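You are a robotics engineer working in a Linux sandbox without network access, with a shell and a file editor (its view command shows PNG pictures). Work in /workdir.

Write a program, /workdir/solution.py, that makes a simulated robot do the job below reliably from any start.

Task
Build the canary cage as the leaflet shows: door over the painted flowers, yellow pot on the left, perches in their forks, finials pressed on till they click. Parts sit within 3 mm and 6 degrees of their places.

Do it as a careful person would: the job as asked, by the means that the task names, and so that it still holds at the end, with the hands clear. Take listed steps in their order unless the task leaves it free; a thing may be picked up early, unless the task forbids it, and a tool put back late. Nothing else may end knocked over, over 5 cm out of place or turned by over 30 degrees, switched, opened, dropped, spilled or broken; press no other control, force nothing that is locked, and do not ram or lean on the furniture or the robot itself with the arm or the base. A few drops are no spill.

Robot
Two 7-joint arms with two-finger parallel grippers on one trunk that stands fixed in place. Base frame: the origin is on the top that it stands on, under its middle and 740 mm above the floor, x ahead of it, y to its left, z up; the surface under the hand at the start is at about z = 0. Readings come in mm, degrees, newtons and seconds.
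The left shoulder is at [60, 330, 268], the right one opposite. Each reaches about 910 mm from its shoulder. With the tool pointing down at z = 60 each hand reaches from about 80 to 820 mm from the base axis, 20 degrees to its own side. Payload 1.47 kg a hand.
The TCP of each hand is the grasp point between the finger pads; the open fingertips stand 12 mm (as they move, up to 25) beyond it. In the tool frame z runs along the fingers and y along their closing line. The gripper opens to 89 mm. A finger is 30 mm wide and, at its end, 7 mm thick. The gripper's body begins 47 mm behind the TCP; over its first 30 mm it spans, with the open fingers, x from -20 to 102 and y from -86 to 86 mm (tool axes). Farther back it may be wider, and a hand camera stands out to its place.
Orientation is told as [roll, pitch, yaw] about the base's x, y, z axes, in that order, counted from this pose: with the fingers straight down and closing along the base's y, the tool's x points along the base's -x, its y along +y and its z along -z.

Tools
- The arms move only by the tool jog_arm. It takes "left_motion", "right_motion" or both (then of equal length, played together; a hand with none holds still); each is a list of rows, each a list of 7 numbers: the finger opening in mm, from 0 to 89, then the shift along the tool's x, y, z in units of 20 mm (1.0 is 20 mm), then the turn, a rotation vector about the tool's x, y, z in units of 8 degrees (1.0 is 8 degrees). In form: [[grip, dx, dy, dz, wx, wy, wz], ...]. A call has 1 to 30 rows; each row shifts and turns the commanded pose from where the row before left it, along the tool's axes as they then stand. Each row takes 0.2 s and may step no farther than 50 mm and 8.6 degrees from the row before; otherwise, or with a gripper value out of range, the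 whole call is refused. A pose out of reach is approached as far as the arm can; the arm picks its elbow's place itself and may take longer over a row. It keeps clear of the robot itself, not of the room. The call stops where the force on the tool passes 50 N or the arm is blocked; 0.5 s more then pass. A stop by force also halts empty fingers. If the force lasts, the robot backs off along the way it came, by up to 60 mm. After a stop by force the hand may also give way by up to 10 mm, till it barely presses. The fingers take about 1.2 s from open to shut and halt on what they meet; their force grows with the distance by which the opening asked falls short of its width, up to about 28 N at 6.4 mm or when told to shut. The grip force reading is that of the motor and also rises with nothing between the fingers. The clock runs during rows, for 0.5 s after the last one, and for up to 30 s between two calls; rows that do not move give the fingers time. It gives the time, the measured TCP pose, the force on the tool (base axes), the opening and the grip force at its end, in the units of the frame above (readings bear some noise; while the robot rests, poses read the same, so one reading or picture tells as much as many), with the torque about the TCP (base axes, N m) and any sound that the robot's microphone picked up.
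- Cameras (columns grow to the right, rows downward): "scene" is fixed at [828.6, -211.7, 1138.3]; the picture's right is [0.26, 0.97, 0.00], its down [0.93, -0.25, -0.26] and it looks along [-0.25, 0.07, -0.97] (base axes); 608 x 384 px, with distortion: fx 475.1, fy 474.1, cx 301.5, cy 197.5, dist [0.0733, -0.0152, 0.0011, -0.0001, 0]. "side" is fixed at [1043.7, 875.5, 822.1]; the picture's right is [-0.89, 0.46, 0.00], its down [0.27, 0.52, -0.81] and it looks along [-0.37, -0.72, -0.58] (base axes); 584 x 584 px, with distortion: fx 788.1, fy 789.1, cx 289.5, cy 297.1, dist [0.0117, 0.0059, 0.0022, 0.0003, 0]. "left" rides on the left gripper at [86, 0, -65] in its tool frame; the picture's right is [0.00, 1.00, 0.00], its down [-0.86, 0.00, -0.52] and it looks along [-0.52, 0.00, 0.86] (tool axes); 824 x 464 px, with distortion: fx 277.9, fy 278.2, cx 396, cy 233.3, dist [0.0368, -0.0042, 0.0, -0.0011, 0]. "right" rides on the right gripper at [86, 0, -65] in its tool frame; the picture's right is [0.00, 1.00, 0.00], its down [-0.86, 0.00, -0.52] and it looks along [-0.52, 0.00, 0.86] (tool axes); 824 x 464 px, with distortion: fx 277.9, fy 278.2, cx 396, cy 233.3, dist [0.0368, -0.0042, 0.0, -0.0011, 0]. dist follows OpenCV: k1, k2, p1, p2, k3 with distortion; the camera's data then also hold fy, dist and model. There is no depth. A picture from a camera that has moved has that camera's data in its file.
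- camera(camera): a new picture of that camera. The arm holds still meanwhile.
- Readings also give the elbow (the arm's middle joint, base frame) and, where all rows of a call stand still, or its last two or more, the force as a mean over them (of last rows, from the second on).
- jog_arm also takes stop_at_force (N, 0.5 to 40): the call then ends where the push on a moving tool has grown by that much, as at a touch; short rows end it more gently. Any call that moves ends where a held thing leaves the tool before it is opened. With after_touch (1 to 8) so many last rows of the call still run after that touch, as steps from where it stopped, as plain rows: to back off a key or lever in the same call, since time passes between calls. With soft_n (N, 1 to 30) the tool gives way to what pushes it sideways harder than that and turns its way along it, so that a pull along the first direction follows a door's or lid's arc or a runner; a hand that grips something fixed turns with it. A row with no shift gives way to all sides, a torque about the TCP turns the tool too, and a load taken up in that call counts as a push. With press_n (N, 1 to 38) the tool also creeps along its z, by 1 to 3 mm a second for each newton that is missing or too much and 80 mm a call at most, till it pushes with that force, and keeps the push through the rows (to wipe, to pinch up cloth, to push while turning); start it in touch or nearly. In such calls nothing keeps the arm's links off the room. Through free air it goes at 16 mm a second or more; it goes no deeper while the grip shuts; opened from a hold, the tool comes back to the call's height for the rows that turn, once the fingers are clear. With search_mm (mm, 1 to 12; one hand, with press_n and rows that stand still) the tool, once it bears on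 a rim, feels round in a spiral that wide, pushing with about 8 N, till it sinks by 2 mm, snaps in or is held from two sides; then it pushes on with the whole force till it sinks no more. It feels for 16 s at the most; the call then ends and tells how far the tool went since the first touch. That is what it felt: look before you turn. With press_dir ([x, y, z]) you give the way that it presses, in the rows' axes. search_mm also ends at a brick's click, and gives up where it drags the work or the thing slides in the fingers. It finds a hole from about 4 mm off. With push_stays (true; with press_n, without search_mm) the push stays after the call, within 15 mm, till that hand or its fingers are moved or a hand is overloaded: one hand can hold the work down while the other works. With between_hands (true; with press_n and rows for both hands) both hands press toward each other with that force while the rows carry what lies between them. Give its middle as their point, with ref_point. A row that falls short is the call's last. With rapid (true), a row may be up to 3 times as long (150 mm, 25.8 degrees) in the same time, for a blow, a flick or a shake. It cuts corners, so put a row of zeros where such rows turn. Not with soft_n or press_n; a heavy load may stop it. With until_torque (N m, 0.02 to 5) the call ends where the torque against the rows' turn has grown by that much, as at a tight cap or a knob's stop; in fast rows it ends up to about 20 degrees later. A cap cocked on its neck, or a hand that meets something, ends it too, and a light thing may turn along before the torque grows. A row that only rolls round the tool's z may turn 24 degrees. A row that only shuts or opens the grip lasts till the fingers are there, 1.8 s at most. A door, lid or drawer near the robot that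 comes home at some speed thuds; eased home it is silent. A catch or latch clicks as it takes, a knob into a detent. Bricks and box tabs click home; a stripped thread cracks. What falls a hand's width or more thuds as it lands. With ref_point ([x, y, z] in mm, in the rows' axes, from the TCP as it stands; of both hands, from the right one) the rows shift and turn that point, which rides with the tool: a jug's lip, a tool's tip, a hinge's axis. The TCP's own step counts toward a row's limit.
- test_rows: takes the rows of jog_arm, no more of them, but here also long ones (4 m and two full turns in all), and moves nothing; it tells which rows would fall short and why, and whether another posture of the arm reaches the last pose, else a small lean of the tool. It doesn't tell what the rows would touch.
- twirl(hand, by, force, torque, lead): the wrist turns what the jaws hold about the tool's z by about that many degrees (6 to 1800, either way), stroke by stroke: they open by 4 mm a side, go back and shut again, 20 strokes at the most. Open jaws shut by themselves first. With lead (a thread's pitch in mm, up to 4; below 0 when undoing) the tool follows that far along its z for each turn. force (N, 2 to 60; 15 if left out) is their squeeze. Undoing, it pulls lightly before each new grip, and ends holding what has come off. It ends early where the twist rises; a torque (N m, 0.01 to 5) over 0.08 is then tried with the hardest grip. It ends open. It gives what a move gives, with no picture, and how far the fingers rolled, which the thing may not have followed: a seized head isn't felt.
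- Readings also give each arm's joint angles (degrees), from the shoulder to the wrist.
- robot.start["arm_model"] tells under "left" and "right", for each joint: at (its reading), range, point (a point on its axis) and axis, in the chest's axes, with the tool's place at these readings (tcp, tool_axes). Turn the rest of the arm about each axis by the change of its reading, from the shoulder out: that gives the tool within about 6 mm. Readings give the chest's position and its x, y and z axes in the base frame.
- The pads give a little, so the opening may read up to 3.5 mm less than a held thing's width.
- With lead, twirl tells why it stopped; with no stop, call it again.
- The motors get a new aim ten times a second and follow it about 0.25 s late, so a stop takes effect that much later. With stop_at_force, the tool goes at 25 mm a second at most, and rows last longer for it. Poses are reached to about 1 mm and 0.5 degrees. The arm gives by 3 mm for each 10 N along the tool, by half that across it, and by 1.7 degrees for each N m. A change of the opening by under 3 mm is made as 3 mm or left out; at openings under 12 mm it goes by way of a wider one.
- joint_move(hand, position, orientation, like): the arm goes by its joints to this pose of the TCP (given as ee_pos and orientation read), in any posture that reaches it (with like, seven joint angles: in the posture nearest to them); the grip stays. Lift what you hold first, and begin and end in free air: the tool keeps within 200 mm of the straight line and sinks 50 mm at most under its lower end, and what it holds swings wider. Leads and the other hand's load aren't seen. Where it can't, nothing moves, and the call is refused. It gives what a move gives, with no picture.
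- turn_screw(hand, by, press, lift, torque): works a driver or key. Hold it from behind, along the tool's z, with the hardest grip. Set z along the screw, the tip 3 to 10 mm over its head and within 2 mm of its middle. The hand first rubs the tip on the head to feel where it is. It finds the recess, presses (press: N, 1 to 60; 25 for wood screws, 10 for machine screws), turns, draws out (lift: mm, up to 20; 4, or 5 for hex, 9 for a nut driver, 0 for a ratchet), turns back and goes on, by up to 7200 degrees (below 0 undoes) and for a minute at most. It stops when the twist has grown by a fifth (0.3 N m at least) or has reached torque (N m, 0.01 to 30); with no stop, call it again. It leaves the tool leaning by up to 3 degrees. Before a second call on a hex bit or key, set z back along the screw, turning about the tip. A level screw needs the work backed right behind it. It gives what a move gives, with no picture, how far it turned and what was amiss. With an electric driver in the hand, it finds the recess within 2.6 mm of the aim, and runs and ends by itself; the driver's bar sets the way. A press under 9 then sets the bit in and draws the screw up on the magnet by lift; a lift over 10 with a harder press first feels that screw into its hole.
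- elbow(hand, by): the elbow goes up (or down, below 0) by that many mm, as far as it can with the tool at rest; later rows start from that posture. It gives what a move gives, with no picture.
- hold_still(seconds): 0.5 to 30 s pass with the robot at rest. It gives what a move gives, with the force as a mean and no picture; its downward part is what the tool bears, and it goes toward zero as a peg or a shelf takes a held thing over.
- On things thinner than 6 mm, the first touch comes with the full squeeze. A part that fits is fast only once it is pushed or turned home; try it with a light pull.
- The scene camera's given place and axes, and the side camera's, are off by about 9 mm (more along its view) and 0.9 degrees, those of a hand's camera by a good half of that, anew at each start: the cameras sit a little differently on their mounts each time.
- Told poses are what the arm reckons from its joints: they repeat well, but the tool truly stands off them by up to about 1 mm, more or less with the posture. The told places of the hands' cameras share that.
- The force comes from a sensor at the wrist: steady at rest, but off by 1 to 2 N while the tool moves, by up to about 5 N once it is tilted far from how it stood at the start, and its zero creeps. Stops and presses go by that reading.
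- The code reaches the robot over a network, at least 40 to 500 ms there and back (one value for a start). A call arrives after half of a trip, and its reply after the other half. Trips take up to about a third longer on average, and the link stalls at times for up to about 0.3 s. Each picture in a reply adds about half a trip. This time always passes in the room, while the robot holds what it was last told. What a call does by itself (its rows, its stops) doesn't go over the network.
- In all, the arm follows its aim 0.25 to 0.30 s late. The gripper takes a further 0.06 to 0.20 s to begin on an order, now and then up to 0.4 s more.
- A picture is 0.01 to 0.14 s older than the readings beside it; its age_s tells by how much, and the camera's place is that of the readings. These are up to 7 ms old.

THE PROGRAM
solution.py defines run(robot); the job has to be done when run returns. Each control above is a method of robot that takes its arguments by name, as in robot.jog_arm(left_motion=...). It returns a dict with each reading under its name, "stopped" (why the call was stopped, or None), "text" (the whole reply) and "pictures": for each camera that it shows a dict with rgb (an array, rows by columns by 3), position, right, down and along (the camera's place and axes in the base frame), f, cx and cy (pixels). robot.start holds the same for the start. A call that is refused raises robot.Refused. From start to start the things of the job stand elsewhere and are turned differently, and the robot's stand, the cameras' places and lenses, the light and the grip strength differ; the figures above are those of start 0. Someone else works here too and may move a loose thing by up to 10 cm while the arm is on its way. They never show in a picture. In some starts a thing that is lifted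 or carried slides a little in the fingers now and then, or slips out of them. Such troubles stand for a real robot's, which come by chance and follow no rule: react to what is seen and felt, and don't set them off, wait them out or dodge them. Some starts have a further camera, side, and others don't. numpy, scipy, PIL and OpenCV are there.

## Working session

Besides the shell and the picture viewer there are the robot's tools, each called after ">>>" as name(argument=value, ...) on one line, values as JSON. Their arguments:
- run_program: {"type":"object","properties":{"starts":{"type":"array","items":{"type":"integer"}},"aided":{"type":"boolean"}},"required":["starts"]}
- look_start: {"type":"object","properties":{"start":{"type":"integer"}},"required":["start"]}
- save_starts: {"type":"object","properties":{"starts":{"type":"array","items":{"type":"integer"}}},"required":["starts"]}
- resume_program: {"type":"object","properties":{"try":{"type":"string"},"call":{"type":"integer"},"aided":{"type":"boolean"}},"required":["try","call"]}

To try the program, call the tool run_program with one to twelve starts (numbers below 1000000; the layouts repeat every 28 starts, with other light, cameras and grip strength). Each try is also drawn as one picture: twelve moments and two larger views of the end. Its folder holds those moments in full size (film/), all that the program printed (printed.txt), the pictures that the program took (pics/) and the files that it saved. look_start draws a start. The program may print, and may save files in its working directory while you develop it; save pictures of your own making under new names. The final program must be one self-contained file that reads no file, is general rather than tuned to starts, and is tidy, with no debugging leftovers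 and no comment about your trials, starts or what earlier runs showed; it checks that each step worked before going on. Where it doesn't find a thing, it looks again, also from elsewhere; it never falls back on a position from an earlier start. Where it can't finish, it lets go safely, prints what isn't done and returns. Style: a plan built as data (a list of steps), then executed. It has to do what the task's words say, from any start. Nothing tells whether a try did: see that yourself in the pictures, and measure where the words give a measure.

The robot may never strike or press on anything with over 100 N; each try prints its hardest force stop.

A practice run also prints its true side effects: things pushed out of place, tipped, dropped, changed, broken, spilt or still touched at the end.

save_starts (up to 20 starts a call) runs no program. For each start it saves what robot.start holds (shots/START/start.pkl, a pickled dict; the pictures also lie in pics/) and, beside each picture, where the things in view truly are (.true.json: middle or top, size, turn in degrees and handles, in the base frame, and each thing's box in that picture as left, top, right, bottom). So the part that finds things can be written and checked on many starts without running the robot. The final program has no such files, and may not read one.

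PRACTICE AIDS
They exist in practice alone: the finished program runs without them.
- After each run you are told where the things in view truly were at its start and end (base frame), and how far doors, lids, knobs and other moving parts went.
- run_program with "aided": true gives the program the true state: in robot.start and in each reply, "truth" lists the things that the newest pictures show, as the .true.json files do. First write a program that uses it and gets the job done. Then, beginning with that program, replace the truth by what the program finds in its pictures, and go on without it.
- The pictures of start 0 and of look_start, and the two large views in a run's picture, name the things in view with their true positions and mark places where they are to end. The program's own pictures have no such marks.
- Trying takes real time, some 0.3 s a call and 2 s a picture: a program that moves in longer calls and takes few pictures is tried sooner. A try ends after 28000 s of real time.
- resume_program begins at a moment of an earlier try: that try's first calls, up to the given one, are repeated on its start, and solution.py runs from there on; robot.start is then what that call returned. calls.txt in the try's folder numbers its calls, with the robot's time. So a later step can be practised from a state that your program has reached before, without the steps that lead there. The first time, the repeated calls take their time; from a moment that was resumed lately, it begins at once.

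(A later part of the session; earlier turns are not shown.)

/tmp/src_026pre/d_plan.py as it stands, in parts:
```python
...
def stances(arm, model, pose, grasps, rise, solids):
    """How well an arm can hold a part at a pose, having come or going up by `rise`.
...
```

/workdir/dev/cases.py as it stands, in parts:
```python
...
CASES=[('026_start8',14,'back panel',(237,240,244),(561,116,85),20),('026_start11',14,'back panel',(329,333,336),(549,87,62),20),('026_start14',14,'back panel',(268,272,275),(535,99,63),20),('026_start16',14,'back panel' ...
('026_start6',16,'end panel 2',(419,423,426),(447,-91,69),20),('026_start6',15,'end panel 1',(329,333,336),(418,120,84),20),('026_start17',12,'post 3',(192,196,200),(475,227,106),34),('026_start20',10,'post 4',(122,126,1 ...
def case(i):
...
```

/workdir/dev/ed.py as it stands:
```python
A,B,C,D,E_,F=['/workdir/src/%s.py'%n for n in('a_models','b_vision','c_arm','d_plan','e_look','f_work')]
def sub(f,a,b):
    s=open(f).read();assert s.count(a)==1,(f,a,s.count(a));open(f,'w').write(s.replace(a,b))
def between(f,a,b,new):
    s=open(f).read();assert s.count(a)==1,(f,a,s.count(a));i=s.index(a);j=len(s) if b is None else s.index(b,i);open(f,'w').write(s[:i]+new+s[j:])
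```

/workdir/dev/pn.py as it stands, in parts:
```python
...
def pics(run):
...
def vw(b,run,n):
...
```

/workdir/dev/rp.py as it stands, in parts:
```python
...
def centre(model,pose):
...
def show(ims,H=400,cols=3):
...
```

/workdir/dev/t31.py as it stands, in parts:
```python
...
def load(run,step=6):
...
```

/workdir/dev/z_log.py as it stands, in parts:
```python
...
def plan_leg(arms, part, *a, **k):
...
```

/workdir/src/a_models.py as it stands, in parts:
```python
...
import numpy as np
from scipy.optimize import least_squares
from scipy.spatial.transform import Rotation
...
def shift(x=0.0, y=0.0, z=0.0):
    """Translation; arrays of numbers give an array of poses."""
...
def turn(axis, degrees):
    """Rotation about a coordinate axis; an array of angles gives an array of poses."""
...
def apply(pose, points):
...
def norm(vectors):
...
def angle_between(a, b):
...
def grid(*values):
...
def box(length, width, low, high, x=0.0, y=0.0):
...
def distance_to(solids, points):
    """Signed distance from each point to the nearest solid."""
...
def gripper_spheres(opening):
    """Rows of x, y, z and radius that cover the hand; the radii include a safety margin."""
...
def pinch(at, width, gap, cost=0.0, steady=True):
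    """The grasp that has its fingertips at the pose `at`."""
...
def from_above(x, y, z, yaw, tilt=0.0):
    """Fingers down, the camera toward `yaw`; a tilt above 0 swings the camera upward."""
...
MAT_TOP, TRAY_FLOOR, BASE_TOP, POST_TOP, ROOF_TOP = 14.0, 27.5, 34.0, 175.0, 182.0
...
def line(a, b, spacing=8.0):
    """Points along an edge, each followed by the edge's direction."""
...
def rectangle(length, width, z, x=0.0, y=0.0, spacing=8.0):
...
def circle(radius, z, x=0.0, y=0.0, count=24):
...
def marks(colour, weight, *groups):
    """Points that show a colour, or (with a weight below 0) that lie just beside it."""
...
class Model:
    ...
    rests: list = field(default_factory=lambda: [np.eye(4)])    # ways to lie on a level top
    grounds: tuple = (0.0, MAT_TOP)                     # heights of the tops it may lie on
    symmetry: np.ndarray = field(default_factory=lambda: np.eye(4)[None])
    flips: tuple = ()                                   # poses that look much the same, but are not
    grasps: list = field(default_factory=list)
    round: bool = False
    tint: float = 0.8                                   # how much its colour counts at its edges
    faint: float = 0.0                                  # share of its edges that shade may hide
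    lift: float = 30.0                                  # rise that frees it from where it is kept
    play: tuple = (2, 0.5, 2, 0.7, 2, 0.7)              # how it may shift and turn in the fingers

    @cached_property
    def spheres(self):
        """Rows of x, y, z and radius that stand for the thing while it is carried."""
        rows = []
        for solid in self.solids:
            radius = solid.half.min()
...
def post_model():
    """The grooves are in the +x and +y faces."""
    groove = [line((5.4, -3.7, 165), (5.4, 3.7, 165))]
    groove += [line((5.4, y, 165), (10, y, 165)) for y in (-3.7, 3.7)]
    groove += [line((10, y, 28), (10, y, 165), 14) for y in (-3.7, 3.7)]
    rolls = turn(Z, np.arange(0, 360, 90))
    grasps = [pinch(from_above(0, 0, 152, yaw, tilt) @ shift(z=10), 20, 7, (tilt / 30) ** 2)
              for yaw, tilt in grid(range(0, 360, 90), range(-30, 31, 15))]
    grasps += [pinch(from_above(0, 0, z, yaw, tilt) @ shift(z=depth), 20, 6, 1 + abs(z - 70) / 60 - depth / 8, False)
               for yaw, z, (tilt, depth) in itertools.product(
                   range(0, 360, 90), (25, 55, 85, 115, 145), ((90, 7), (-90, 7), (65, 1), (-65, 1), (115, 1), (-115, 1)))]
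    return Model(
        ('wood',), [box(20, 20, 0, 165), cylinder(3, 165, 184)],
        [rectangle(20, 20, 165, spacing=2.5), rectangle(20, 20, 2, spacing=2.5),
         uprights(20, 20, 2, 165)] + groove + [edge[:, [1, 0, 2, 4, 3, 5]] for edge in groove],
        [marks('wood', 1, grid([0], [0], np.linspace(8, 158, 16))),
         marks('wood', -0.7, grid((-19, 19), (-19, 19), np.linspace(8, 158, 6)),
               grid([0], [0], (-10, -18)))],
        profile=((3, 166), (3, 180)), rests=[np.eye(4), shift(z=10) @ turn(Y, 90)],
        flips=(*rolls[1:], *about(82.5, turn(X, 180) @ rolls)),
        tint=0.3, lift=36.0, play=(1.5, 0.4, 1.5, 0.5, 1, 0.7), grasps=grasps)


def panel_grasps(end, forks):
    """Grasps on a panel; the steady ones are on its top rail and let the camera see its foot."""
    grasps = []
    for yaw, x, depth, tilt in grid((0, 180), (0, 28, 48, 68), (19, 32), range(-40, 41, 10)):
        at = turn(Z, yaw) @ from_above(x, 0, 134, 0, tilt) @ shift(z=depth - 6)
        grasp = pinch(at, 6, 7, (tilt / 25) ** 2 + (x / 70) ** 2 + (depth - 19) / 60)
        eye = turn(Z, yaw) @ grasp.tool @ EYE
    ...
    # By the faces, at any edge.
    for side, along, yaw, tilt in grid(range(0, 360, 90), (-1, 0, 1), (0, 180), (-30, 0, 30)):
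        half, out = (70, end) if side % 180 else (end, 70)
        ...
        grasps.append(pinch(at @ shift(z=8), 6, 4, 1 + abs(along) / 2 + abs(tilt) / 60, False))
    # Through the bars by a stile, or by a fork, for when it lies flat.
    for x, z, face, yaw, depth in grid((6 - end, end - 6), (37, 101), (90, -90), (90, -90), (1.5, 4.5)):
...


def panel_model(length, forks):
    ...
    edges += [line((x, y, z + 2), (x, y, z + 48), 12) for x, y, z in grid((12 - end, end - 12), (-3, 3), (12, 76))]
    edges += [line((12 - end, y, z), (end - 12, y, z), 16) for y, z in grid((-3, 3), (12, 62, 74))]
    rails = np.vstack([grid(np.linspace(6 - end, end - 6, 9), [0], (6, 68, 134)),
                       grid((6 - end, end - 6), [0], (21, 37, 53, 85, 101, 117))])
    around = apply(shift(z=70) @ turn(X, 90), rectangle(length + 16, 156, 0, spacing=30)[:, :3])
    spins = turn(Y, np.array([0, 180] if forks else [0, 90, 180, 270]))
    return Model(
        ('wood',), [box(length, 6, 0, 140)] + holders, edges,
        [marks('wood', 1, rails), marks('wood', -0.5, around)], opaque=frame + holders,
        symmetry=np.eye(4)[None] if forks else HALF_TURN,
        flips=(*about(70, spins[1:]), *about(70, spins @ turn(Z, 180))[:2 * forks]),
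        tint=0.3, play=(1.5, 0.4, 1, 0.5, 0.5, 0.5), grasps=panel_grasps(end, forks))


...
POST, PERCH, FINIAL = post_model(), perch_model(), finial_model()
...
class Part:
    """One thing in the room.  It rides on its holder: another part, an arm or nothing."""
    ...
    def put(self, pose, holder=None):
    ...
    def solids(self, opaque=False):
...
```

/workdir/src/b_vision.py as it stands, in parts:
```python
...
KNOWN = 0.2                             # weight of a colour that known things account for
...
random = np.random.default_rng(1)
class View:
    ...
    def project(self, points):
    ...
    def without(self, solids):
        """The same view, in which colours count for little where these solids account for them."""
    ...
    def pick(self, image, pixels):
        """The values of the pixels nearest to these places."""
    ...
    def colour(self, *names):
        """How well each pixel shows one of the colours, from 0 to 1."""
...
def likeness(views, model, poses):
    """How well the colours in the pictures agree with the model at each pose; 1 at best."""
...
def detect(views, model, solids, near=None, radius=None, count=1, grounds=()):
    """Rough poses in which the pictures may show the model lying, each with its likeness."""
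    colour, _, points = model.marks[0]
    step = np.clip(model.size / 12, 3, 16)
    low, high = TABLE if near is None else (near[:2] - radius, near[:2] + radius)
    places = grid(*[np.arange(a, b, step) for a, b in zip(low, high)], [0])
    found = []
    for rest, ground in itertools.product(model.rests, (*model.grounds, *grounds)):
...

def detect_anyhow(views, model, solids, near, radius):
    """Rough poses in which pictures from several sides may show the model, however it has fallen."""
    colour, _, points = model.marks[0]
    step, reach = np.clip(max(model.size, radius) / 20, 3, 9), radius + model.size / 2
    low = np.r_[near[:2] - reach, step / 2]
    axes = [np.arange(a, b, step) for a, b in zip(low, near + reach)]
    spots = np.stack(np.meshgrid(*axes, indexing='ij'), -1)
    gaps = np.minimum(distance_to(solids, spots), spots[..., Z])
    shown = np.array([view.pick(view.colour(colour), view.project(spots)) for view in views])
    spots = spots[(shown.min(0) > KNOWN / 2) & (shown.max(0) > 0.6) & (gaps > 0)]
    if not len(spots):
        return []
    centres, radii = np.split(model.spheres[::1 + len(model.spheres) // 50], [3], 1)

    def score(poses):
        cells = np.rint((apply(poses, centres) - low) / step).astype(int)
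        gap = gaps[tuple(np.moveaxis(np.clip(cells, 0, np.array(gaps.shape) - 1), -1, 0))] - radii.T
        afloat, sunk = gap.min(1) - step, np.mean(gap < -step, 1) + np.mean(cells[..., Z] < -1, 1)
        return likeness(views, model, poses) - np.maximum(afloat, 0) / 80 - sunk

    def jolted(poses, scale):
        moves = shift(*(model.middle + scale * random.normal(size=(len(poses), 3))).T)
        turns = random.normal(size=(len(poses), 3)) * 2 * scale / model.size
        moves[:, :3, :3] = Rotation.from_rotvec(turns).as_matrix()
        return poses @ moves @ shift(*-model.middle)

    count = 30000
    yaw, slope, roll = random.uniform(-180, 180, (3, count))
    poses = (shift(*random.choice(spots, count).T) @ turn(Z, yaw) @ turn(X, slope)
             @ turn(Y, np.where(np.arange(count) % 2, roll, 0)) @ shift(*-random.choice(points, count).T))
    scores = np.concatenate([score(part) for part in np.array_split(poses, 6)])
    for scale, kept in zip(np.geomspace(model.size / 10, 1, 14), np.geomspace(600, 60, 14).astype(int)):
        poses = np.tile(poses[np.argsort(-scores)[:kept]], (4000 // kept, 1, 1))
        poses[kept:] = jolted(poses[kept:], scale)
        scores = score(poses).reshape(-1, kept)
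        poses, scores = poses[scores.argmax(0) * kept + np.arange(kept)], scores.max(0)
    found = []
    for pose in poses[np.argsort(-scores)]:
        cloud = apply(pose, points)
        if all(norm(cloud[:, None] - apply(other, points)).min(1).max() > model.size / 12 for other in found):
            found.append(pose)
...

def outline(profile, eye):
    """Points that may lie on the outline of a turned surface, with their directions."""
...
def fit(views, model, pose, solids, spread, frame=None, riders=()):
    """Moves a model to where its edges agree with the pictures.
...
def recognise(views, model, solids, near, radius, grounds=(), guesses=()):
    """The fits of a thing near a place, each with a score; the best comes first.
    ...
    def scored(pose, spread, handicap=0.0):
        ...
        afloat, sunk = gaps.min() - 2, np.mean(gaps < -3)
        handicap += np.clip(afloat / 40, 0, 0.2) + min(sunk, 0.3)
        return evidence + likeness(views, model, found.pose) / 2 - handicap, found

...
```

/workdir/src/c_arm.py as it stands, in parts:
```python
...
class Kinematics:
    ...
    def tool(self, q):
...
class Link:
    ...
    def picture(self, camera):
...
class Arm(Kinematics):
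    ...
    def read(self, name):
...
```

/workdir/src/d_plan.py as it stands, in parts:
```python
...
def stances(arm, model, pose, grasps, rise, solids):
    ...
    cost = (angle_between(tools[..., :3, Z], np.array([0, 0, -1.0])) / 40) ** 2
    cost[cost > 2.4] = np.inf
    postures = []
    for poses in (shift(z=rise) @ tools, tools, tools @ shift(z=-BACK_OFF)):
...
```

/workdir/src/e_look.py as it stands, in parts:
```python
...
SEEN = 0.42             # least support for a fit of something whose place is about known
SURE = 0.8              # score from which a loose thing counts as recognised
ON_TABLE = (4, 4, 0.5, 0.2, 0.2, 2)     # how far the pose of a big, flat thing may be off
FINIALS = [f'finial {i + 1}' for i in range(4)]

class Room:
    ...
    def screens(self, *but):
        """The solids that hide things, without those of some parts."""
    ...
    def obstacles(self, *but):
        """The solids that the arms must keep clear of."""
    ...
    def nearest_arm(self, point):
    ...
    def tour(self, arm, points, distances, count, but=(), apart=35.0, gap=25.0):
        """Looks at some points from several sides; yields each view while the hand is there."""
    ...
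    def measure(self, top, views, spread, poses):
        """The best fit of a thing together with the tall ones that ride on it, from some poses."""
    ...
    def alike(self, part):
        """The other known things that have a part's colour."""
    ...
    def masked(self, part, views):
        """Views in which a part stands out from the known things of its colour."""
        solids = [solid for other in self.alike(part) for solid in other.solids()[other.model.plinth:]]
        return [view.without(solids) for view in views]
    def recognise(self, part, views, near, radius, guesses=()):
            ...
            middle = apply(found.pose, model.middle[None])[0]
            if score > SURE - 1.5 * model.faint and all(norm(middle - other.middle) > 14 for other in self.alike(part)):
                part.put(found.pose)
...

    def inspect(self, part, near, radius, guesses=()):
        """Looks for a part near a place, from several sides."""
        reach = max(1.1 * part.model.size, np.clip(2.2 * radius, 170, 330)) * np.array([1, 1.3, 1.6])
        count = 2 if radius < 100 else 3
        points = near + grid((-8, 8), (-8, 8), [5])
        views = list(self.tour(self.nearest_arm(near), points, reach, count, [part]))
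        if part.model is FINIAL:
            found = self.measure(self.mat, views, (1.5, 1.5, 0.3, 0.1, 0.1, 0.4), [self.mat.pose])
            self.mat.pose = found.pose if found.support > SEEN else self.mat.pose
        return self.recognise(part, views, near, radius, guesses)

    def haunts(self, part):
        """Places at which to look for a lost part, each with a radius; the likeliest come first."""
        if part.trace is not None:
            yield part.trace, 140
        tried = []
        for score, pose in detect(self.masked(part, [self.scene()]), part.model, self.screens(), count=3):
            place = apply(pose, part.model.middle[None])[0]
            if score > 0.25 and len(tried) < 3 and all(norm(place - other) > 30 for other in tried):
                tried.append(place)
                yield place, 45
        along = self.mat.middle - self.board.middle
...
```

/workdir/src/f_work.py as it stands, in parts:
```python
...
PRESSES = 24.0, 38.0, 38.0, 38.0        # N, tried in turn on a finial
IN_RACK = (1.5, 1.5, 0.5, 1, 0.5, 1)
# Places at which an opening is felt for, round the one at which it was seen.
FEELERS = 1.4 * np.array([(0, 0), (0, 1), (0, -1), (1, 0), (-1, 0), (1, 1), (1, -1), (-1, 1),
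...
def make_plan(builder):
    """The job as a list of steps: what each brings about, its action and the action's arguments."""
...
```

View /workdir/v/a.png

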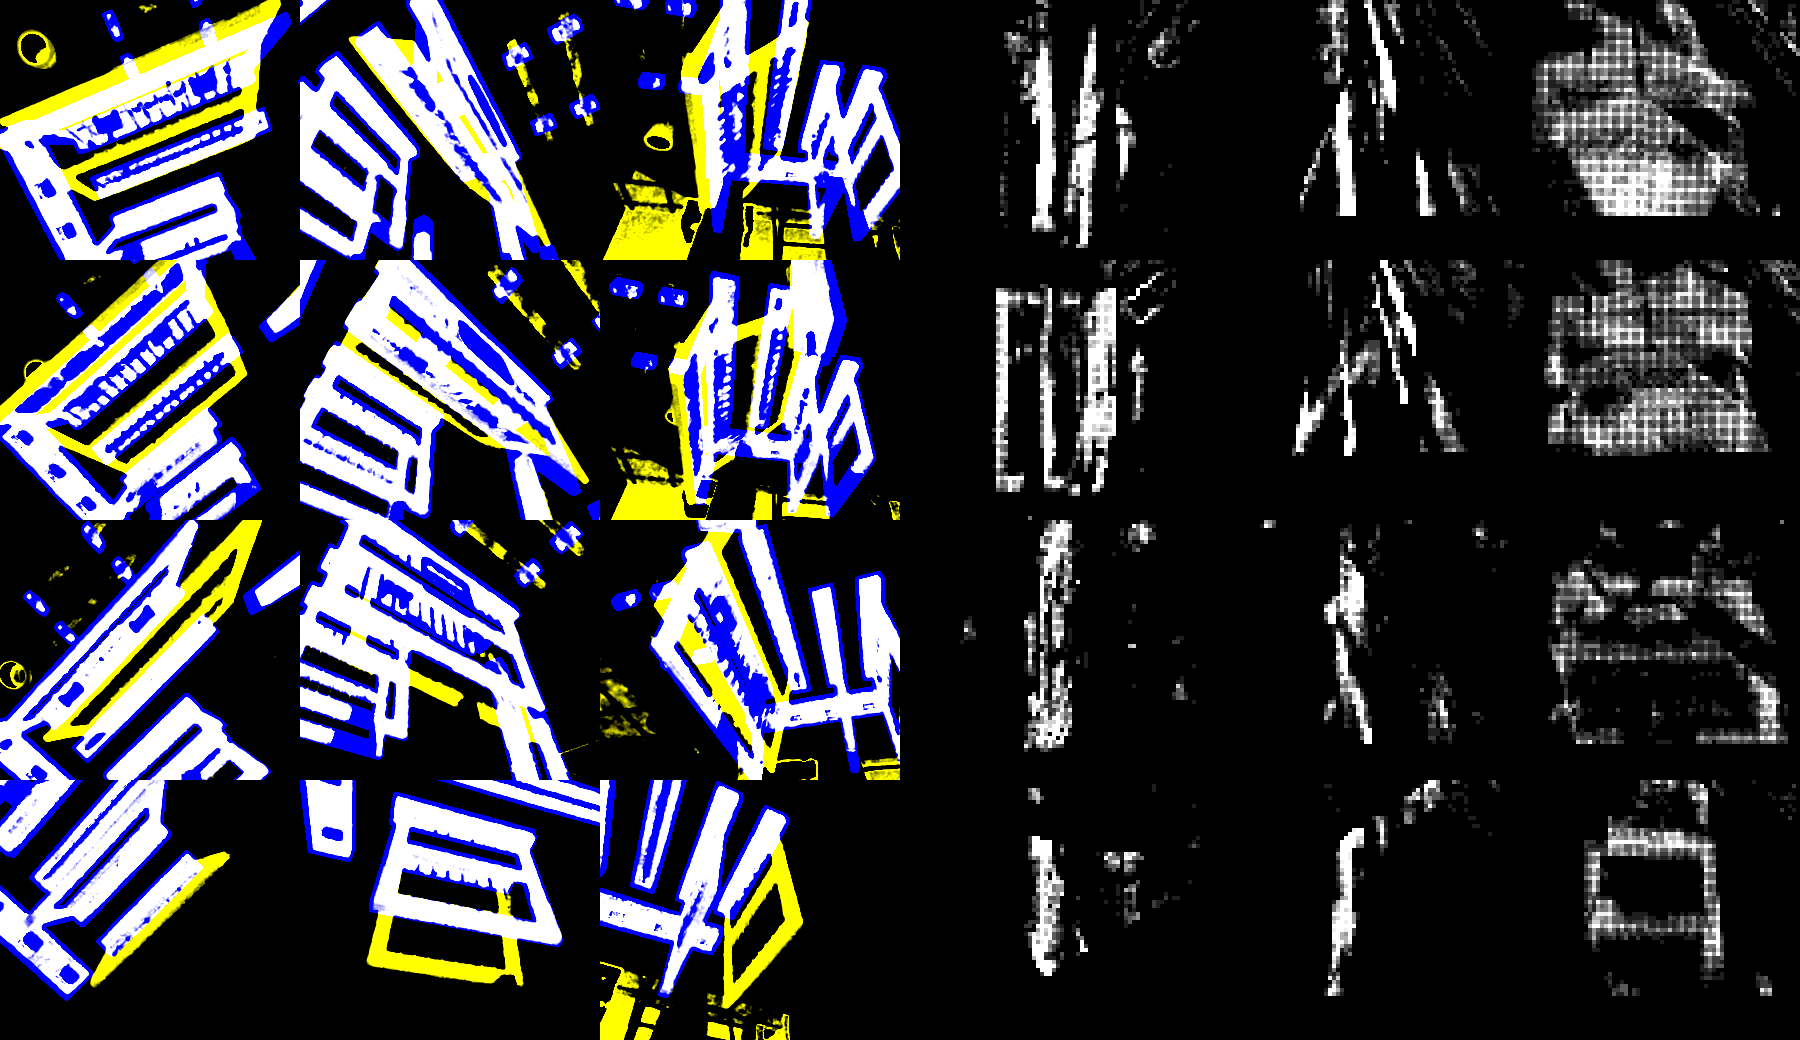

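```bash
cd /workdir; cat > /tmp/e.py <<'E'
exec(open('/workdir/dev/ed.py').read())
between(B,'def detect_anyhow(','def outline(','''def detect_anyhow(views, model, solids, near, radius):
    """Rough poses in which pictures from several sides may show the model, however it has fallen.

    Space is cut into cells, each of which counts as far as the pictures all show the model's
    colour there.  Poses are drawn at random and then jolted toward the cells that count.
    """
    (colour, _, points), *others = model.marks
    weights = np.concatenate([np.full(len(group), weight / len(group)) for _, weight, group in model.marks])
    marked = np.vstack([points] + [group for _, _, group in others])
    step, reach = np.clip(max(model.size, radius) / 40, 2, 4), radius + model.size / 2
    low = np.r_[near[:2] - reach, -step]
    high = np.r_[near[:2] + reach, min(near[Z] + reach, POST_TOP + BASE_TOP)]
    cells = np.stack(np.meshgrid(*[np.arange(a, b, step) for a, b in zip(low, high)], indexing='ij'), -1)
    least, total, seen = np.ones((3, *cells.shape[:3]), np.float32) * [[[[1]]], [[[0]]], [[[0]]]]
    for view in views:
        pixels = view.project(cells)
        inside, shown = view.inside(pixels, 0), view.pick(view.colour(colour), pixels)
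        least = np.minimum(least, np.where(inside, shown / KNOWN, 1))
        total, seen = total + shown * inside, seen + inside
    worth = least * total / np.maximum(seen, 0.7 * len(views)) * (cells[..., Z] > 0)
    worth[worth > 0] *= distance_to(solids, cells[worth > 0]) > 0
    chances = np.maximum(worth - 1.5 * KNOWN, 0).ravel() ** 2
    if not chances.any():
        return []
    worth = np.pad(worth, 1)

    def score(poses, volume):
        index = np.rint((apply(poses, marked) - low) / step).astype(int) + 1
        return volume[tuple(np.moveaxis(np.clip(index, 0, np.array(volume.shape) - 1), -1, 0))] @ weights

    def jolted(poses, scale):
        moves = shift(*(model.middle + scale * random.normal(size=(len(poses), 3))).T)
        turns = random.normal(size=(len(poses), 3)) * 2 * scale / model.size
        moves[:, :3, :3] = Rotation.from_rotvec(turns).as_matrix()
        return poses @ moves @ shift(*-model.middle)

    count = 300000
    yaw, slope, roll = random.uniform(-180, 180, (3, count))
    spots = random.choice(cells.reshape(-1, 3), count, p=chances / chances.sum())
    poses = (shift(*spots.T) @ turn(Z, yaw) @ turn(X, slope)
             @ turn(Y, np.where(np.arange(count) % 2, roll, 0)) @ shift(*-random.choice(points, count).T))
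    for scale, kept in zip(np.geomspace(model.size / 25, 1, 16), np.geomspace(4000, 200, 16).astype(int)):
        volume = gaussian_filter(worth, scale / step / 2)
        if len(poses) == count:
            scores = np.concatenate([score(part, volume) for part in np.array_split(poses, 15)])
        poses = np.tile(poses[np.argsort(-scores)[:kept]], (24000 // kept, 1, 1))
        poses[kept:] = jolted(poses[kept:], scale)
        scores = score(poses, volume).reshape(-1, kept)
        poses, scores = poses[scores.argmax(0) * kept + np.arange(kept)], scores.max(0)
    found = []
    for pose in poses[np.argsort(-scores)]:
        cloud = apply(pose, points)
        if all(norm(cloud[:, None] - apply(other, points)).min(1).max() > model.size / 15 for other in found):
            found.append(pose)
    return found[:10]


''')
sub(A,'from scipy.optimize','from scipy.ndimage import gaussian_filter\nfrom scipy.optimize')
sub(E_,'for solid in other.solids()[other.model.plinth:]]','\n                  for solid in other.solids(opaque=True)[other.model.plinth:]]')
sub(A,"""    around = apply(shift(z=70) @ turn(X, 90), rectangle(length + 16, 156, 0, spacing=30)[:, :3])
""","""    around = apply(shift(z=70) @ turn(X, 90), rectangle(length + 20, 160, 0, spacing=30)[:, :3])
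    windows = grid(np.linspace(26 - end, end - 26, 5), [0], (26, 48, 90, 114))
""")
sub(A,"marks('wood', -0.5, around)]","marks('wood', -0.6, around, windows)]")
E
python /tmp/e.py; cat > dev/t52.py <<'E'
exec(open('/workdir/dev/cases.py').read())
import time
def more(i,b,views,true,k):
    run,step,name,ns,_,_=CASES[i];out=list(views)
    c=[vw(b,run,n) for n,f in pics(run).items() if ns[-1]<n<ns[-1]+60 and 'scene' not in f]
    c=[v for v in c if v.inside(v.project(true[None]),70)[0]]
    while len(out)<k and c:
        j=np.argmax([min(angle_between(v.eye-true,o.eye-true) for o in out) for v in c]);out.append(c.pop(j))
    return out
if sys.argv[0].endswith('t52.py'):
  for i in map(int,sys.argv[2:]):
    b,p,views,near,true,old=case(i);views=more(i,b,views,true,int(sys.argv[1]))
    t=time.time();vs=b.masked(p,views);R_=detect_anyhow(vs,p.model,b.screens(p),near,140)
    print(i,len(views),'%.0fs'%(time.time()-t),*['%d:%.2f'%(norm(centre(p.model,r)-true),likeness(vs,p.model,r)) for r in R_],flush=True)
E
(python dev/t52.py 3 0 1 2 3 4 5 6 7 > /tmp/o1 & python dev/t52.py 6 0 1 2 3 4 5 6 7 > /tmp/o2; wait); cat /tmp/o1 /tmp/o2
```

```text
0 3 7s 17:0.43 225:0.25 195:0.21 205:0.23 195:0.20 191:0.23 230:0.22 202:0.20 261:0.23 216:0.23
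1 3 8s 7:0.48 8:0.37 38:0.27 118:0.33 59:0.31 197:0.33 199:0.23 190:0.21 215:0.19 139:0.24
2 3 8s 12:0.45 10:0.35 109:0.20 64:0.32 17:0.37 60:0.28 253:0.19 252:0.19 225:0.18 213:0.13
3 3 8s 13:0.44 289:0.21 286:0.22 272:0.15 285:0.17 242:0.21 246:0.21 278:0.20 266:0.20 294:0.22
4 3 8s 58:0.41 63:0.42 8:0.40 61:0.42 5:0.46 388:0.28 425:0.31 386:0.18 398:0.26 429:0.27
5 3 6s 1:0.52 7:0.44 56:0.42 57:0.34 66:0.47 5:0.43 11:0.39 246:0.20 241:0.21 247:0.26
6 3 4s 4:0.65 4:0.64
7 3 5s 216:0.49 225:0.44 204:0.50 205:0.45 237:0.42 224:0.46 216:0.40 200:0.52 223:0.43 212:0.52
0 6 7s 228:0.09 194:0.10 221:0.12 233:0.07 186:0.11 287:0.07 267:0.08 290:0.06 267:0.09 244:0.06
1 6 7s 15:0.51 62:0.32 5:0.37 64:0.27 25:0.30 22:0.35 42:0.26 47:0.26 62:0.24 26:0.26
2 6 7s 14:0.32 80:0.22 42:0.18 67:0.16 24:0.21 100:0.22 6:0.27 34:0.21 74:0.17 8:0.28
3 6 8s 2:0.37 7:0.25 9:0.22 13:0.23 15:0.17 348:0.07 359:0.07 344:0.09 368:0.10 293:0.09
4 6 7s 10:0.27 3:0.35 65:0.35 61:0.25 58:0.32 9:0.39 4:0.35 6:0.32 58:0.26 10:0.23
5 6 6s 2:0.45 7:0.43 3:0.44 59:0.40 1:0.43 62:0.37 63:0.40 58:0.32 3:0.34 11:0.22
6 6 4s 251:0.20 288:0.21 305:0.20 258:0.22 259:0.20 241:0.18 259:0.15 248:0.15 253:0.18 301:0.19
7 6 5s 25:0.57 9:0.55 12:0.57 12:0.54
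```

```bash
cd /workdir; cat > /tmp/e.py <<'E'
exec(open('/workdir/dev/ed.py').read())
between(B,"    least, total, seen = np.ones","    worth[worth > 0]","""    agreed, total, seen = np.ones(cells.shape[:3]), 0, 0
    for view in views:
        pixels = view.project(cells)
        inside = view.inside(pixels, 0) & (view.pick(view.without(view.cover).fresh, pixels) == 1)
        shown = view.pick(view.colour(colour), pixels)
        agreed *= np.where(inside, np.minimum(0.2 + shown / KNOWN, 1), 1)
        total, seen = total + shown * inside, seen + inside
    worth = agreed * total / np.maximum(seen, 0.7 * len(views)) * (cells[..., Z] > 0) * (seen > 1)
""")
sub(B,"worth[worth > 0] *= distance_to(solids, cells[worth > 0]) > 0","worth[worth > 0.02] *= distance_to(solids, cells[worth > 0.02]) > 0")
E
python /tmp/e.py; (python dev/t52.py 3 0 1 2 3 4 5 6 7 > /tmp/o1 & python dev/t52.py 6 0 1 2 3 4 5 6 7 > /tmp/o2; wait); cat /tmp/o1 /tmp/o2
cat > /tmp/a.py <<'E'
exec(open('/workdir/dev/t52.py').read())
ims=[]
for i in (0,7):
    b,p,views,near,true,old=case(i);views=more(i,b,views,true,6)
    vs=b.masked(p,views);R_=detect_anyhow(vs,p.model,b.screens(p),near,140)
    for v in vs:
        im=v.picture['rgb'][...,::-1].copy();im[v.colour('wood')>.5]//=2;im[v.colour('wood')>.5]+=np.uint8((0,120,120))
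        for u in v.project(apply(R_[0],p.model.marks[0][2])): cv2.circle(im,tuple(map(int,u)),3,(255,0,255),-1)
        cv2.circle(im,tuple(map(int,v.project(true[None])[0])),6,(0,0,255),2);ims.append(im)
show(ims,280,3)
E
python /tmp/a.py
```

```text
0 3 8s 8:0.48 2:0.42 16:0.29 81:0.33 29:0.32 70:0.38 75:0.36 65:0.41 9:0.33 21:0.26
1 3 8s 14:0.56 33:0.25 63:0.37 26:0.39 36:0.33 45:0.37 20:0.26 94:0.39 41:0.37 63:0.38
2 3 7s 2:0.44 7:0.33 16:0.36 43:0.28 18:0.32 18:0.38 31:0.29 83:0.26 61:0.32 66:0.28
3 3 8s 4:0.46 61:0.44 60:0.39 184:0.27 191:0.22 195:0.17 198:0.23 191:0.22 177:0.24 159:0.24
4 3 6s 4:0.58 57:0.39 11:0.40 62:0.39 9:0.37 383:0.12 383:0.23 422:0.18 419:0.22 410:0.31
5 3 6s 6:0.54 57:0.46 7:0.40 0:0.51 7:0.47 2:0.48 4:0.43 9:0.48 63:0.43 63:0.45
6 3 5s 4:0.62 4:0.66
7 3 6s 223:0.38 222:0.34 216:0.43 225:0.42 206:0.48 224:0.36 218:0.29 234:0.37 223:0.46 208:0.37
0 6 8s 14:0.30 19:0.29 16:0.25 18:0.25 61:0.28 62:0.29 8:0.24 64:0.26
1 6 7s 3:0.49 27:0.32 30:0.31 69:0.29 60:0.31 10:0.33 40:0.31 45:0.32
2 6 7s 13:0.37 80:0.23 37:0.23 107:0.24 61:0.23 7:0.25 8:0.26 65:0.22 84:0.20 17:0.27
3 6 7s 14:0.36 65:0.34 2:0.32
4 6 6s 3:0.47 3:0.50 4:0.41 65:0.33 60:0.33 9:0.45 6:0.33 61:0.32 59:0.29 4:0.29
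5 6 7s 6:0.47 1:0.46 4:0.42 67:0.40 63:0.37 59:0.34 63:0.33 14:0.26 16:0.25 245:0.16
6 6 5s 4:0.41 17:0.41
7 6 6s 26:0.55 19:0.59 8:0.59
```

View /workdir/v/a.png

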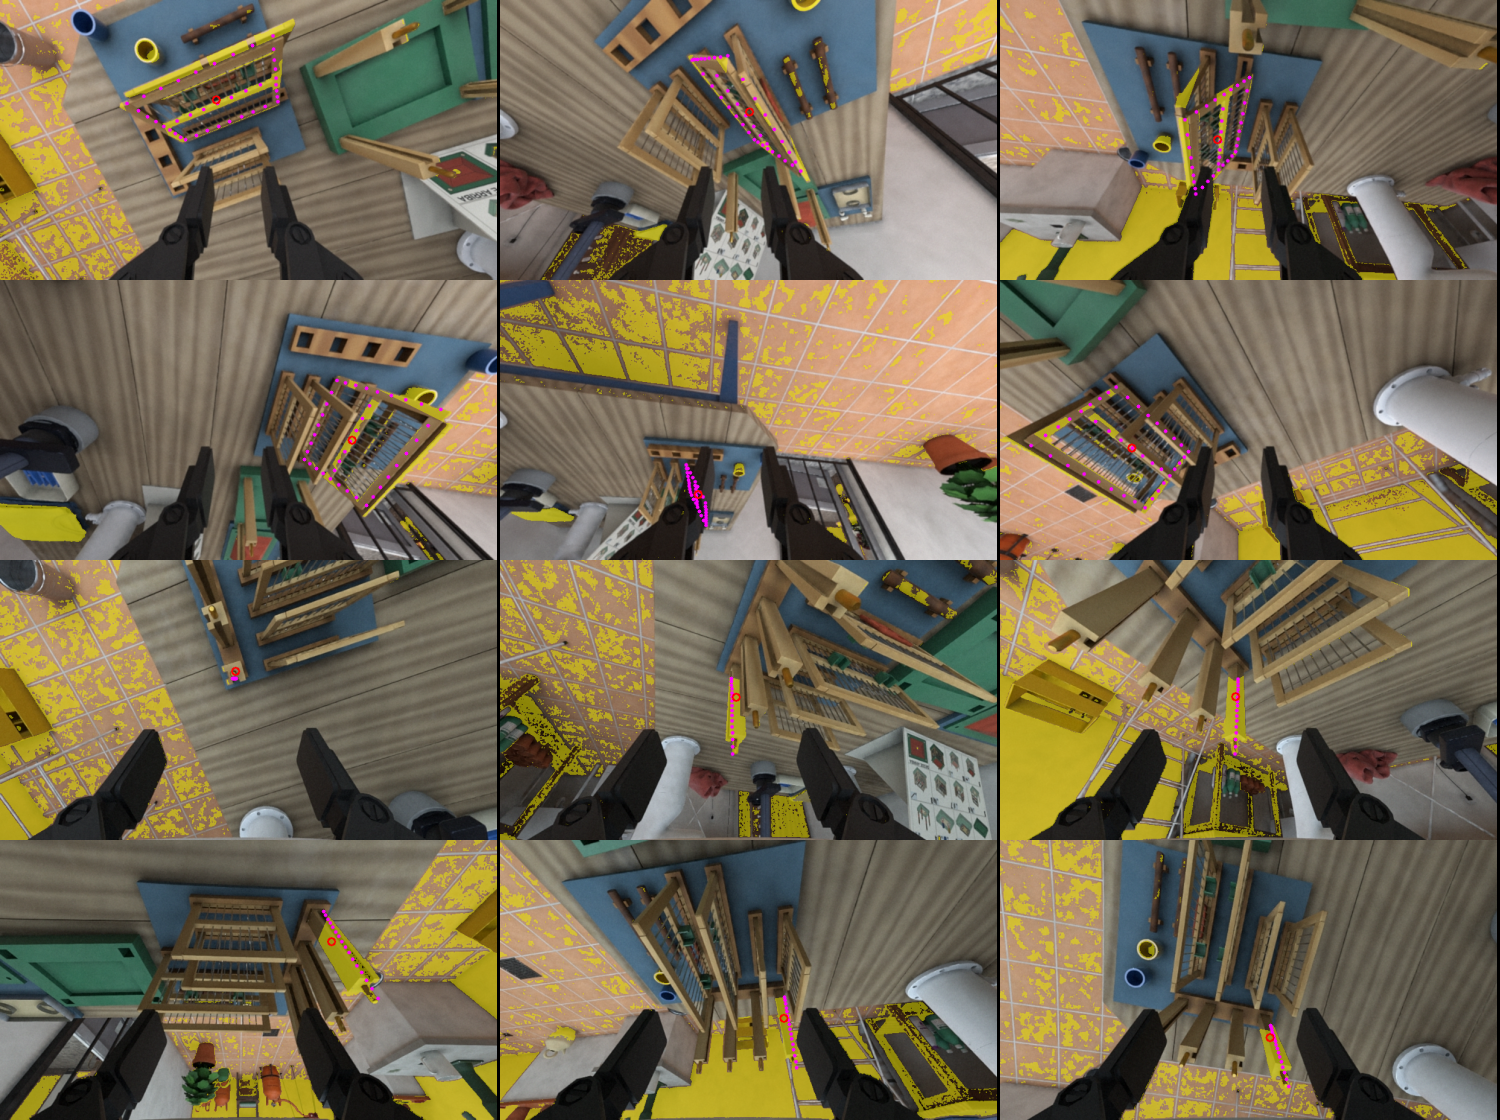

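```bash
cd /workdir; cat > /tmp/e.py <<'E'
exec(open('/workdir/dev/ed.py').read())
sub(B,"handicap += np.clip(afloat / 40, 0, 0.2) + min(sunk, 0.3)","handicap += np.clip(afloat / 40, 0, 0.2) + min(sunk, 0.3)\n        handicap += 0.08 * max(-found.pose[Z, Z], 0) * bool(model.flips)")
sub(A,"""    edges += [line((12 - end, y, z), (end - 12, y, z), 16) for y, z in grid((-3, 3), (12, 62, 74))]
""","""    edges += [line((12 - end, y, z), (end - 12, y, z), 16 if z < 60 else 6)
              for y, z in grid((-3, 3), (12, 62, 74))]
""")
sub(E_,"SURE = 0.8 ","SURE = 0.68")
sub(E_,"score > SURE - 1.5 * model.faint and","score > SURE and")
sub(E_,"FINIALS = [","IN_RACK = (1.5, 1.5, 0.5, 1.8, 0.7, 1)  # and that of a part in its rack\nFINIALS = [")
sub(F,"IN_RACK = (1.5, 1.5, 0.5, 1, 0.5, 1)\n","")
between(E_,"    def inspect(self","    def haunts(","""    def inspect(self, part, near, radius, guesses=()):
        \"\"\"Looks for a part near a place, from several sides.\"\"\"
        model = part.model
        reach = max(1.1 * model.size, np.clip(2.6 * radius, 170, 360)) * np.array([1, 1.3, 1.6])
        count = (2 if radius < 100 else 3) + (model.colours == ('wood',)) * (1 if radius < 100 else 2)
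        points = near + grid((-8, 8), (-8, 8), [5])
        views = list(self.tour(self.nearest_arm(near), points, reach, count, [part]))
        if model is FINIAL:
            found = self.measure(self.mat, views, (1.5, 1.5, 0.3, 0.1, 0.1, 0.4), [self.mat.pose])
            self.mat.pose = found.pose if found.support > SEEN else self.mat.pose
        self.check_racks(part, views)
        return self.recognise(part, views, near, radius, guesses)

    def check_racks(self, fallen, views):
        \"\"\"Measures the racked parts on which a fallen one may lean.\"\"\"
        for part in self.alike(fallen):
            if part.holder is self.board:
                found = fit(views, part.model, part.pose, self.screens(part, fallen), IN_RACK, part.pose)
                part.pose = found.pose if found.support > SEEN and found.count > 60 else part.pose

""")
E
python /tmp/e.py; cat > dev/t53.py <<'E'
exec(open('/workdir/dev/t52.py').read())
ims=[]
for i in map(int,sys.argv[2:]):
    b,p,views,near,true,old=case(i);views=more(i,b,views,true,int(sys.argv[1]))
    t=time.time();b.check_racks(p,views);vs=b.masked(p,views)
    R_=recognise(vs,p.model,b.screens(p),near,140,(),[old])
    print(i,len(views),'%.0fs'%(time.time()-t),'door',b.parts['door panel'].pose[:3,2],*['%d:%.2f/%.2f/z%.1f'%(norm(centre(p.model,r.pose)-true),s,r.support,r.pose[2,2]) for s,r in R_[:4]],flush=True)
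    pickle.dump((R_[0][1].pose,b.parts['door panel'].pose),open(f'/tmp/case{i}.pkl','wb'))
E
(python dev/t53.py 5 0 1 2 3 > /tmp/o1 & python dev/t53.py 5 4 5 6 7 > /tmp/o2; wait); cat /tmp/o1 /tmp/o2
```

```text
0 5 52s door [ 0. -0.  1.] 3:0.47/0.43/z0.8 1:0.47/0.46/z0.9 2:0.46/0.43/z0.8 2:0.46/0.49/z-0.9
1 5 46s door [ 0.09 -0.    1.  ] 1:0.67/0.52/z0.7 1:0.66/0.51/z0.7 1:0.66/0.51/z0.7 14:0.65/0.50/z0.7
2 5 48s door [-0.  0.  1.] 2:0.50/0.50/z-0.7 14:0.50/0.43/z0.7 0:0.50/0.41/z0.7 48:0.47/0.47/z1.0
3 5 38s door [-0.  0.  1.] 0:0.64/0.56/z1.0 0:0.64/0.56/z1.0 0:0.64/0.55/z1.0 14:0.62/0.53/z1.0
4 5 32s door [-0.01 -0.    1.  ] 0:0.72/0.58/z0.1 0:0.72/0.58/z0.1 0:0.71/0.57/z0.1 0:0.69/0.56/z-0.1
5 5 38s door [-0.01  0.    1.  ] 0:0.68/0.57/z1.0 0:0.68/0.56/z1.0 1:0.68/0.56/z1.0 0:0.61/0.57/z-1.0
6 5 37s door [-0.  0.  1.] 1:0.76/0.61/z1.0 1:0.68/0.53/z1.0 1:0.68/0.53/z1.0 16:0.62/0.61/z-1.0
7 5 47s door [-0.01  0.    1.  ] 1:0.84/0.68/z1.0 1:0.77/0.68/z1.0 1:0.76/0.59/z1.0 1:0.74/0.57/z1.0
```

```bash
cd /workdir; cat > /tmp/e.py <<'E'
exec(open('/workdir/dev/ed.py').read())
between(E_,"    def check_racks(","    def haunts(","""    def check_racks(self, fallen, views):
        \"\"\"Measures the racked parts, which a fallen one may have pushed aslant.\"\"\"
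        for part in self.alike(fallen):
            if part.holder is self.board:
                found = max((fit(views, part.model, pose, self.screens(part), IN_RACK, pose)
                             for pose in part.pose @ turn(X, np.array([0, -3.5, 3.5]))),
                            key=lambda found: found.support)
                part.pose = found.pose if found.support > SEEN - 0.05 and found.count > 60 else part.pose

""")
E
python /tmp/e.py; cat > dev/t54.py <<'E'
exec(open('/workdir/dev/t52.py').read())
for i in map(int,sys.argv[2:]):
    b,p,views,near,true,old=case(i);views=more(i,b,views,true,int(sys.argv[1]))
    b.check_racks(p,views);d0=b.parts['door panel'].pose[:3,2]
    pose=pickle.load(open(f'/tmp/case{i}.pkl','rb'))[0];p.put(pose);b.check_racks(p,views)
    R_=recognise(b.masked(p,views),p.model,b.screens(p),p.middle,15,(),[pose]);p.put(R_[0][1].pose)
    print(i,'door',d0,b.parts['door panel'].pose[:3,2],*['%d:%.2f/%.2f/z%.1f'%(norm(centre(p.model,r.pose)-true),s,r.support,r.pose[2,2]) for s,r in R_[:3]],flush=True)
    pickle.dump({n:q.pose for n,q in b.parts.items() if q.known},open(f'/tmp/world{i}.pkl','wb'))
    g=Part('ghost',p.model);R_=recognise(b.masked(g,views),g.model,b.screens(g),near,140,(),[])
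    print('   ghost',*['%d:%.2f/%.2f/z%.1f'%(norm(centre(p.model,r.pose)-true),s,r.support,r.pose[2,2]) for s,r in R_[:3]],flush=True)
E
(python dev/t54.py 5 0 1 2 3 > /tmp/o1 & python dev/t54.py 5 4 5 6 7 > /tmp/o2; wait); cat /tmp/o1 /tmp/o2
```

```text
0 door [ 0.09 -0.01  1.  ] [ 0.08 -0.01  1.  ] 3:0.59/0.43/z0.8 16:0.57/0.42/z0.8 3:0.52/0.44/z0.8
   ghost 104:0.11/0.12/z1.0 113:0.10/0.13/z1.0 102:0.05/0.13/z1.0
1 door [ 0.09 -0.    1.  ] [ 0.09 -0.    1.  ] 1:0.73/0.52/z0.7 14:0.72/0.50/z0.7 1:0.66/0.52/z0.7
   ghost 138:0.12/0.16/z0.5 131:0.12/0.16/z0.5 232:0.11/0.16/z0.7
2 door [ 0.09 -0.    1.  ] [ 0.09 -0.    1.  ] 1:0.55/0.41/z0.7 2:0.54/0.47/z-0.8 13:0.53/0.39/z0.7
   ghost 106:0.05/0.38/z-0.0 93:0.05/0.38/z-0.0 94:0.05/0.38/z0.0
3 door [-0.  0.  1.] [-0.  0.  1.] 0:0.72/0.56/z1.0 14:0.69/0.53/z1.0 0:0.64/0.55/z1.0
   ghost 57:0.22/0.21/z1.0 66:0.21/0.21/z1.0 54:0.16/0.22/z-1.0
4 door [-0.01 -0.    1.  ] [-0.01 -0.    1.  ] 0:0.79/0.58/z0.1 0:0.76/0.55/z-0.1 0:0.72/0.58/z0.1
   ghost 387:-0.04/0.18/z-0.1 422:-0.04/0.16/z0.6 389:-0.04/0.18/z0.1
5 door [-0.01  0.    1.  ] [-0.01  0.    1.  ] 0:0.75/0.57/z1.0 0:0.68/0.57/z1.0 0:0.68/0.56/z1.0
   ghost 251:0.00/0.20/z0.0 251:-0.01/0.18/z-0.0 251:-0.02/0.19/z0.0
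6 door [-0.  0.  1.] [-0.  0.  1.] 1:0.83/0.60/z1.0 1:0.76/0.61/z1.0 1:0.76/0.61/z1.0
   ghost 265:0.17/0.34/z0.9 264:0.16/0.33/z0.9 266:0.15/0.31/z0.9
7 door [-0.01  0.    1.  ] [-0.01  0.    1.  ] 1:0.85/0.68/z1.0 1:0.79/0.69/z1.0 1:0.76/0.59/z1.0
   ghost 190:0.19/0.17/z0.7 189:0.19/0.16/z0.7 189:0.18/0.16/z0.7
```

```bash
cd /workdir; cat > /tmp/e.py <<'E'
exec(open('/workdir/dev/ed.py').read())
sub(B,"handicap += 0.08 * max(-found.pose[Z, Z], 0) * bool(model.flips)","handicap += 0.2 * max(-found.pose[Z, Z], 0) * (not model.round)     # it hardly lands on its head")
sub(B,"""    (colour, _, points), *others = model.marks
    weights = np.concatenate([np.full(len(group), weight / len(group)) for _, weight, group in model.marks])
    marked = np.vstack([points] + [group for _, _, group in others])
""","""    colour, _, points = model.marks[0]
    groups = [(weight, group) for name, weight, group in model.marks if name == colour]
    weights = np.concatenate([np.full(len(group), weight / len(group)) for weight, group in groups])
    marked = np.vstack([group for _, group in groups])
""")
sub(A,"""    lift: float = 30.0 ""","""    sure: float = 0.68                                  # score from which it counts as recognised
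    lift: float = 30.0 """)
sub(E_,"score > SURE and","score > model.sure and")
between(E_,"SURE = ","ON_TABLE","")
sub(A,"tint=0.3, lift=36.0,","tint=0.3, sure=0.45, lift=36.0,")
sub(A,"tint=0.3, play=(1.5, 0.4, 1, 0.5, 0.5, 0.5), grasps=panel_grasps(end, forks))","tint=0.3, sure=0.4, play=(1.5, 0.4, 1, 0.5, 0.5, 0.5), grasps=panel_grasps(end, forks))")
sub(A,"""        [marks('wood', 1, rails), marks('wood', -0.6, around, windows)], opaque=frame + holders,
""","""        [marks('wood', 1, rails), marks('wood', -0.6, around, windows)]
        + [marks('green', 0.3, grid((-52, -36, 36, 52), (8, 14), (66, 78)))] * forks,
        opaque=frame + holders,
""")
between(A,"    for side, along, yaw, tilt in grid(range(0, 360, 90), (-1, 0, 1)","    # Through the bars","""    for side, along, yaw, tilt in grid(range(0, 360, 90), np.linspace(-1, 1, 5), (0, 180), range(-50, 51, 25)):
        half, out = (70, end) if side % 180 else (end, 70)
        at = shift(z=70) @ turn(Y, side) @ from_above(along * (half - 14), 0, out - 6, yaw, tilt)
        grasp = pinch(at @ shift(z=8), 6, 4, 1 + abs(along) / 2 + abs(tilt) / 60, False)
        hand = gripper_spheres(grasp.opening)
        if np.all(distance_to([box(2 * end, 6, 0, 140)], apply(grasp.tool, hand[:, :3])) > hand[:, 3]):
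            grasps.append(grasp)
""")
sub(D,"    cost[cost > 2.4] = np.inf\n","    cost[cost > np.array([[2.4 if g.steady or model.round else 4.8] for g in grasps])] = np.inf\n")
E
python /tmp/e.py; cat > dev/t55.py <<'E'
exec(open('/workdir/dev/cases.py').read())
import time
def ld(leg):
    o=''
    while leg:
        t=leg.source@leg.grasp.tool;o+=' | %s c%.1f at%s tilt%d'%(leg.arm.side[0],leg.cost,leg.grasp.tool[:3,3].round(),angle_between(t[:3,2],np.array([0,0,-1.])));leg=leg.relay
    return o or 'X'
if sys.argv[0].endswith('t55.py'):
  for i in map(int,sys.argv[1:]):
    b,p,views,near,true,old=case(i)
    for n,q in pickle.load(open(f'/tmp/world{i}.pkl','rb')).items(): b.parts[n].pose=q
    seat=make_plan(b)[CASES[i][1]][2][1];t=time.time()
    here=np.array([stances(a,p.model,p.pose,p.model.grasps,30,b.obstacles(p)) for a in b.arms])
    print(i,len(p.model.grasps),np.isfinite(here).any(2).sum(1),ld(plan_leg(b.arms,p,seat,b.board,b.obstacles(p))),'%.0fs'%(time.time()-t),flush=True)
E
python dev/t55.py 0 1 2 3 4 5 6 7
```

```text
0 268 [11  0]  | l c10.0 at[-103.   -0.   83.] tilt49 | r c10.0 at[ 28.   0. 146.] tilt40 8s
1 268 [4 0]  | l c10.4 at[-103.   -0.   83.] tilt55 | r c10.4 at[ 28.   0. 146.] tilt40 3s
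2 268 [8 0]  | l c11.6 at[-108.   -0.   77.] tilt71 | r c11.6 at[-28.   0. 146.] tilt32 6s
3 268 [29 25]  | l c11.8 at[ -7.   0. 149.] tilt30 | r c11.8 at[ 72.  -0. 145.] tilt42 6s
4 254 [34 12]  | l c10.2 at[ 62.  -0. 145.] tilt36 | r c10.2 at[-30.   0. 145.] tilt9 6s
5 254 [110  94]  | r c3.1 at[  0.   0. 146.] tilt4 1s
6 140 [23 10]  | r c3.6 at[  0.   4. 166.] tilt15 0s
7 140 [21 16]  | r c3.6 at[ -4.   0. 166.] tilt15 0s
```

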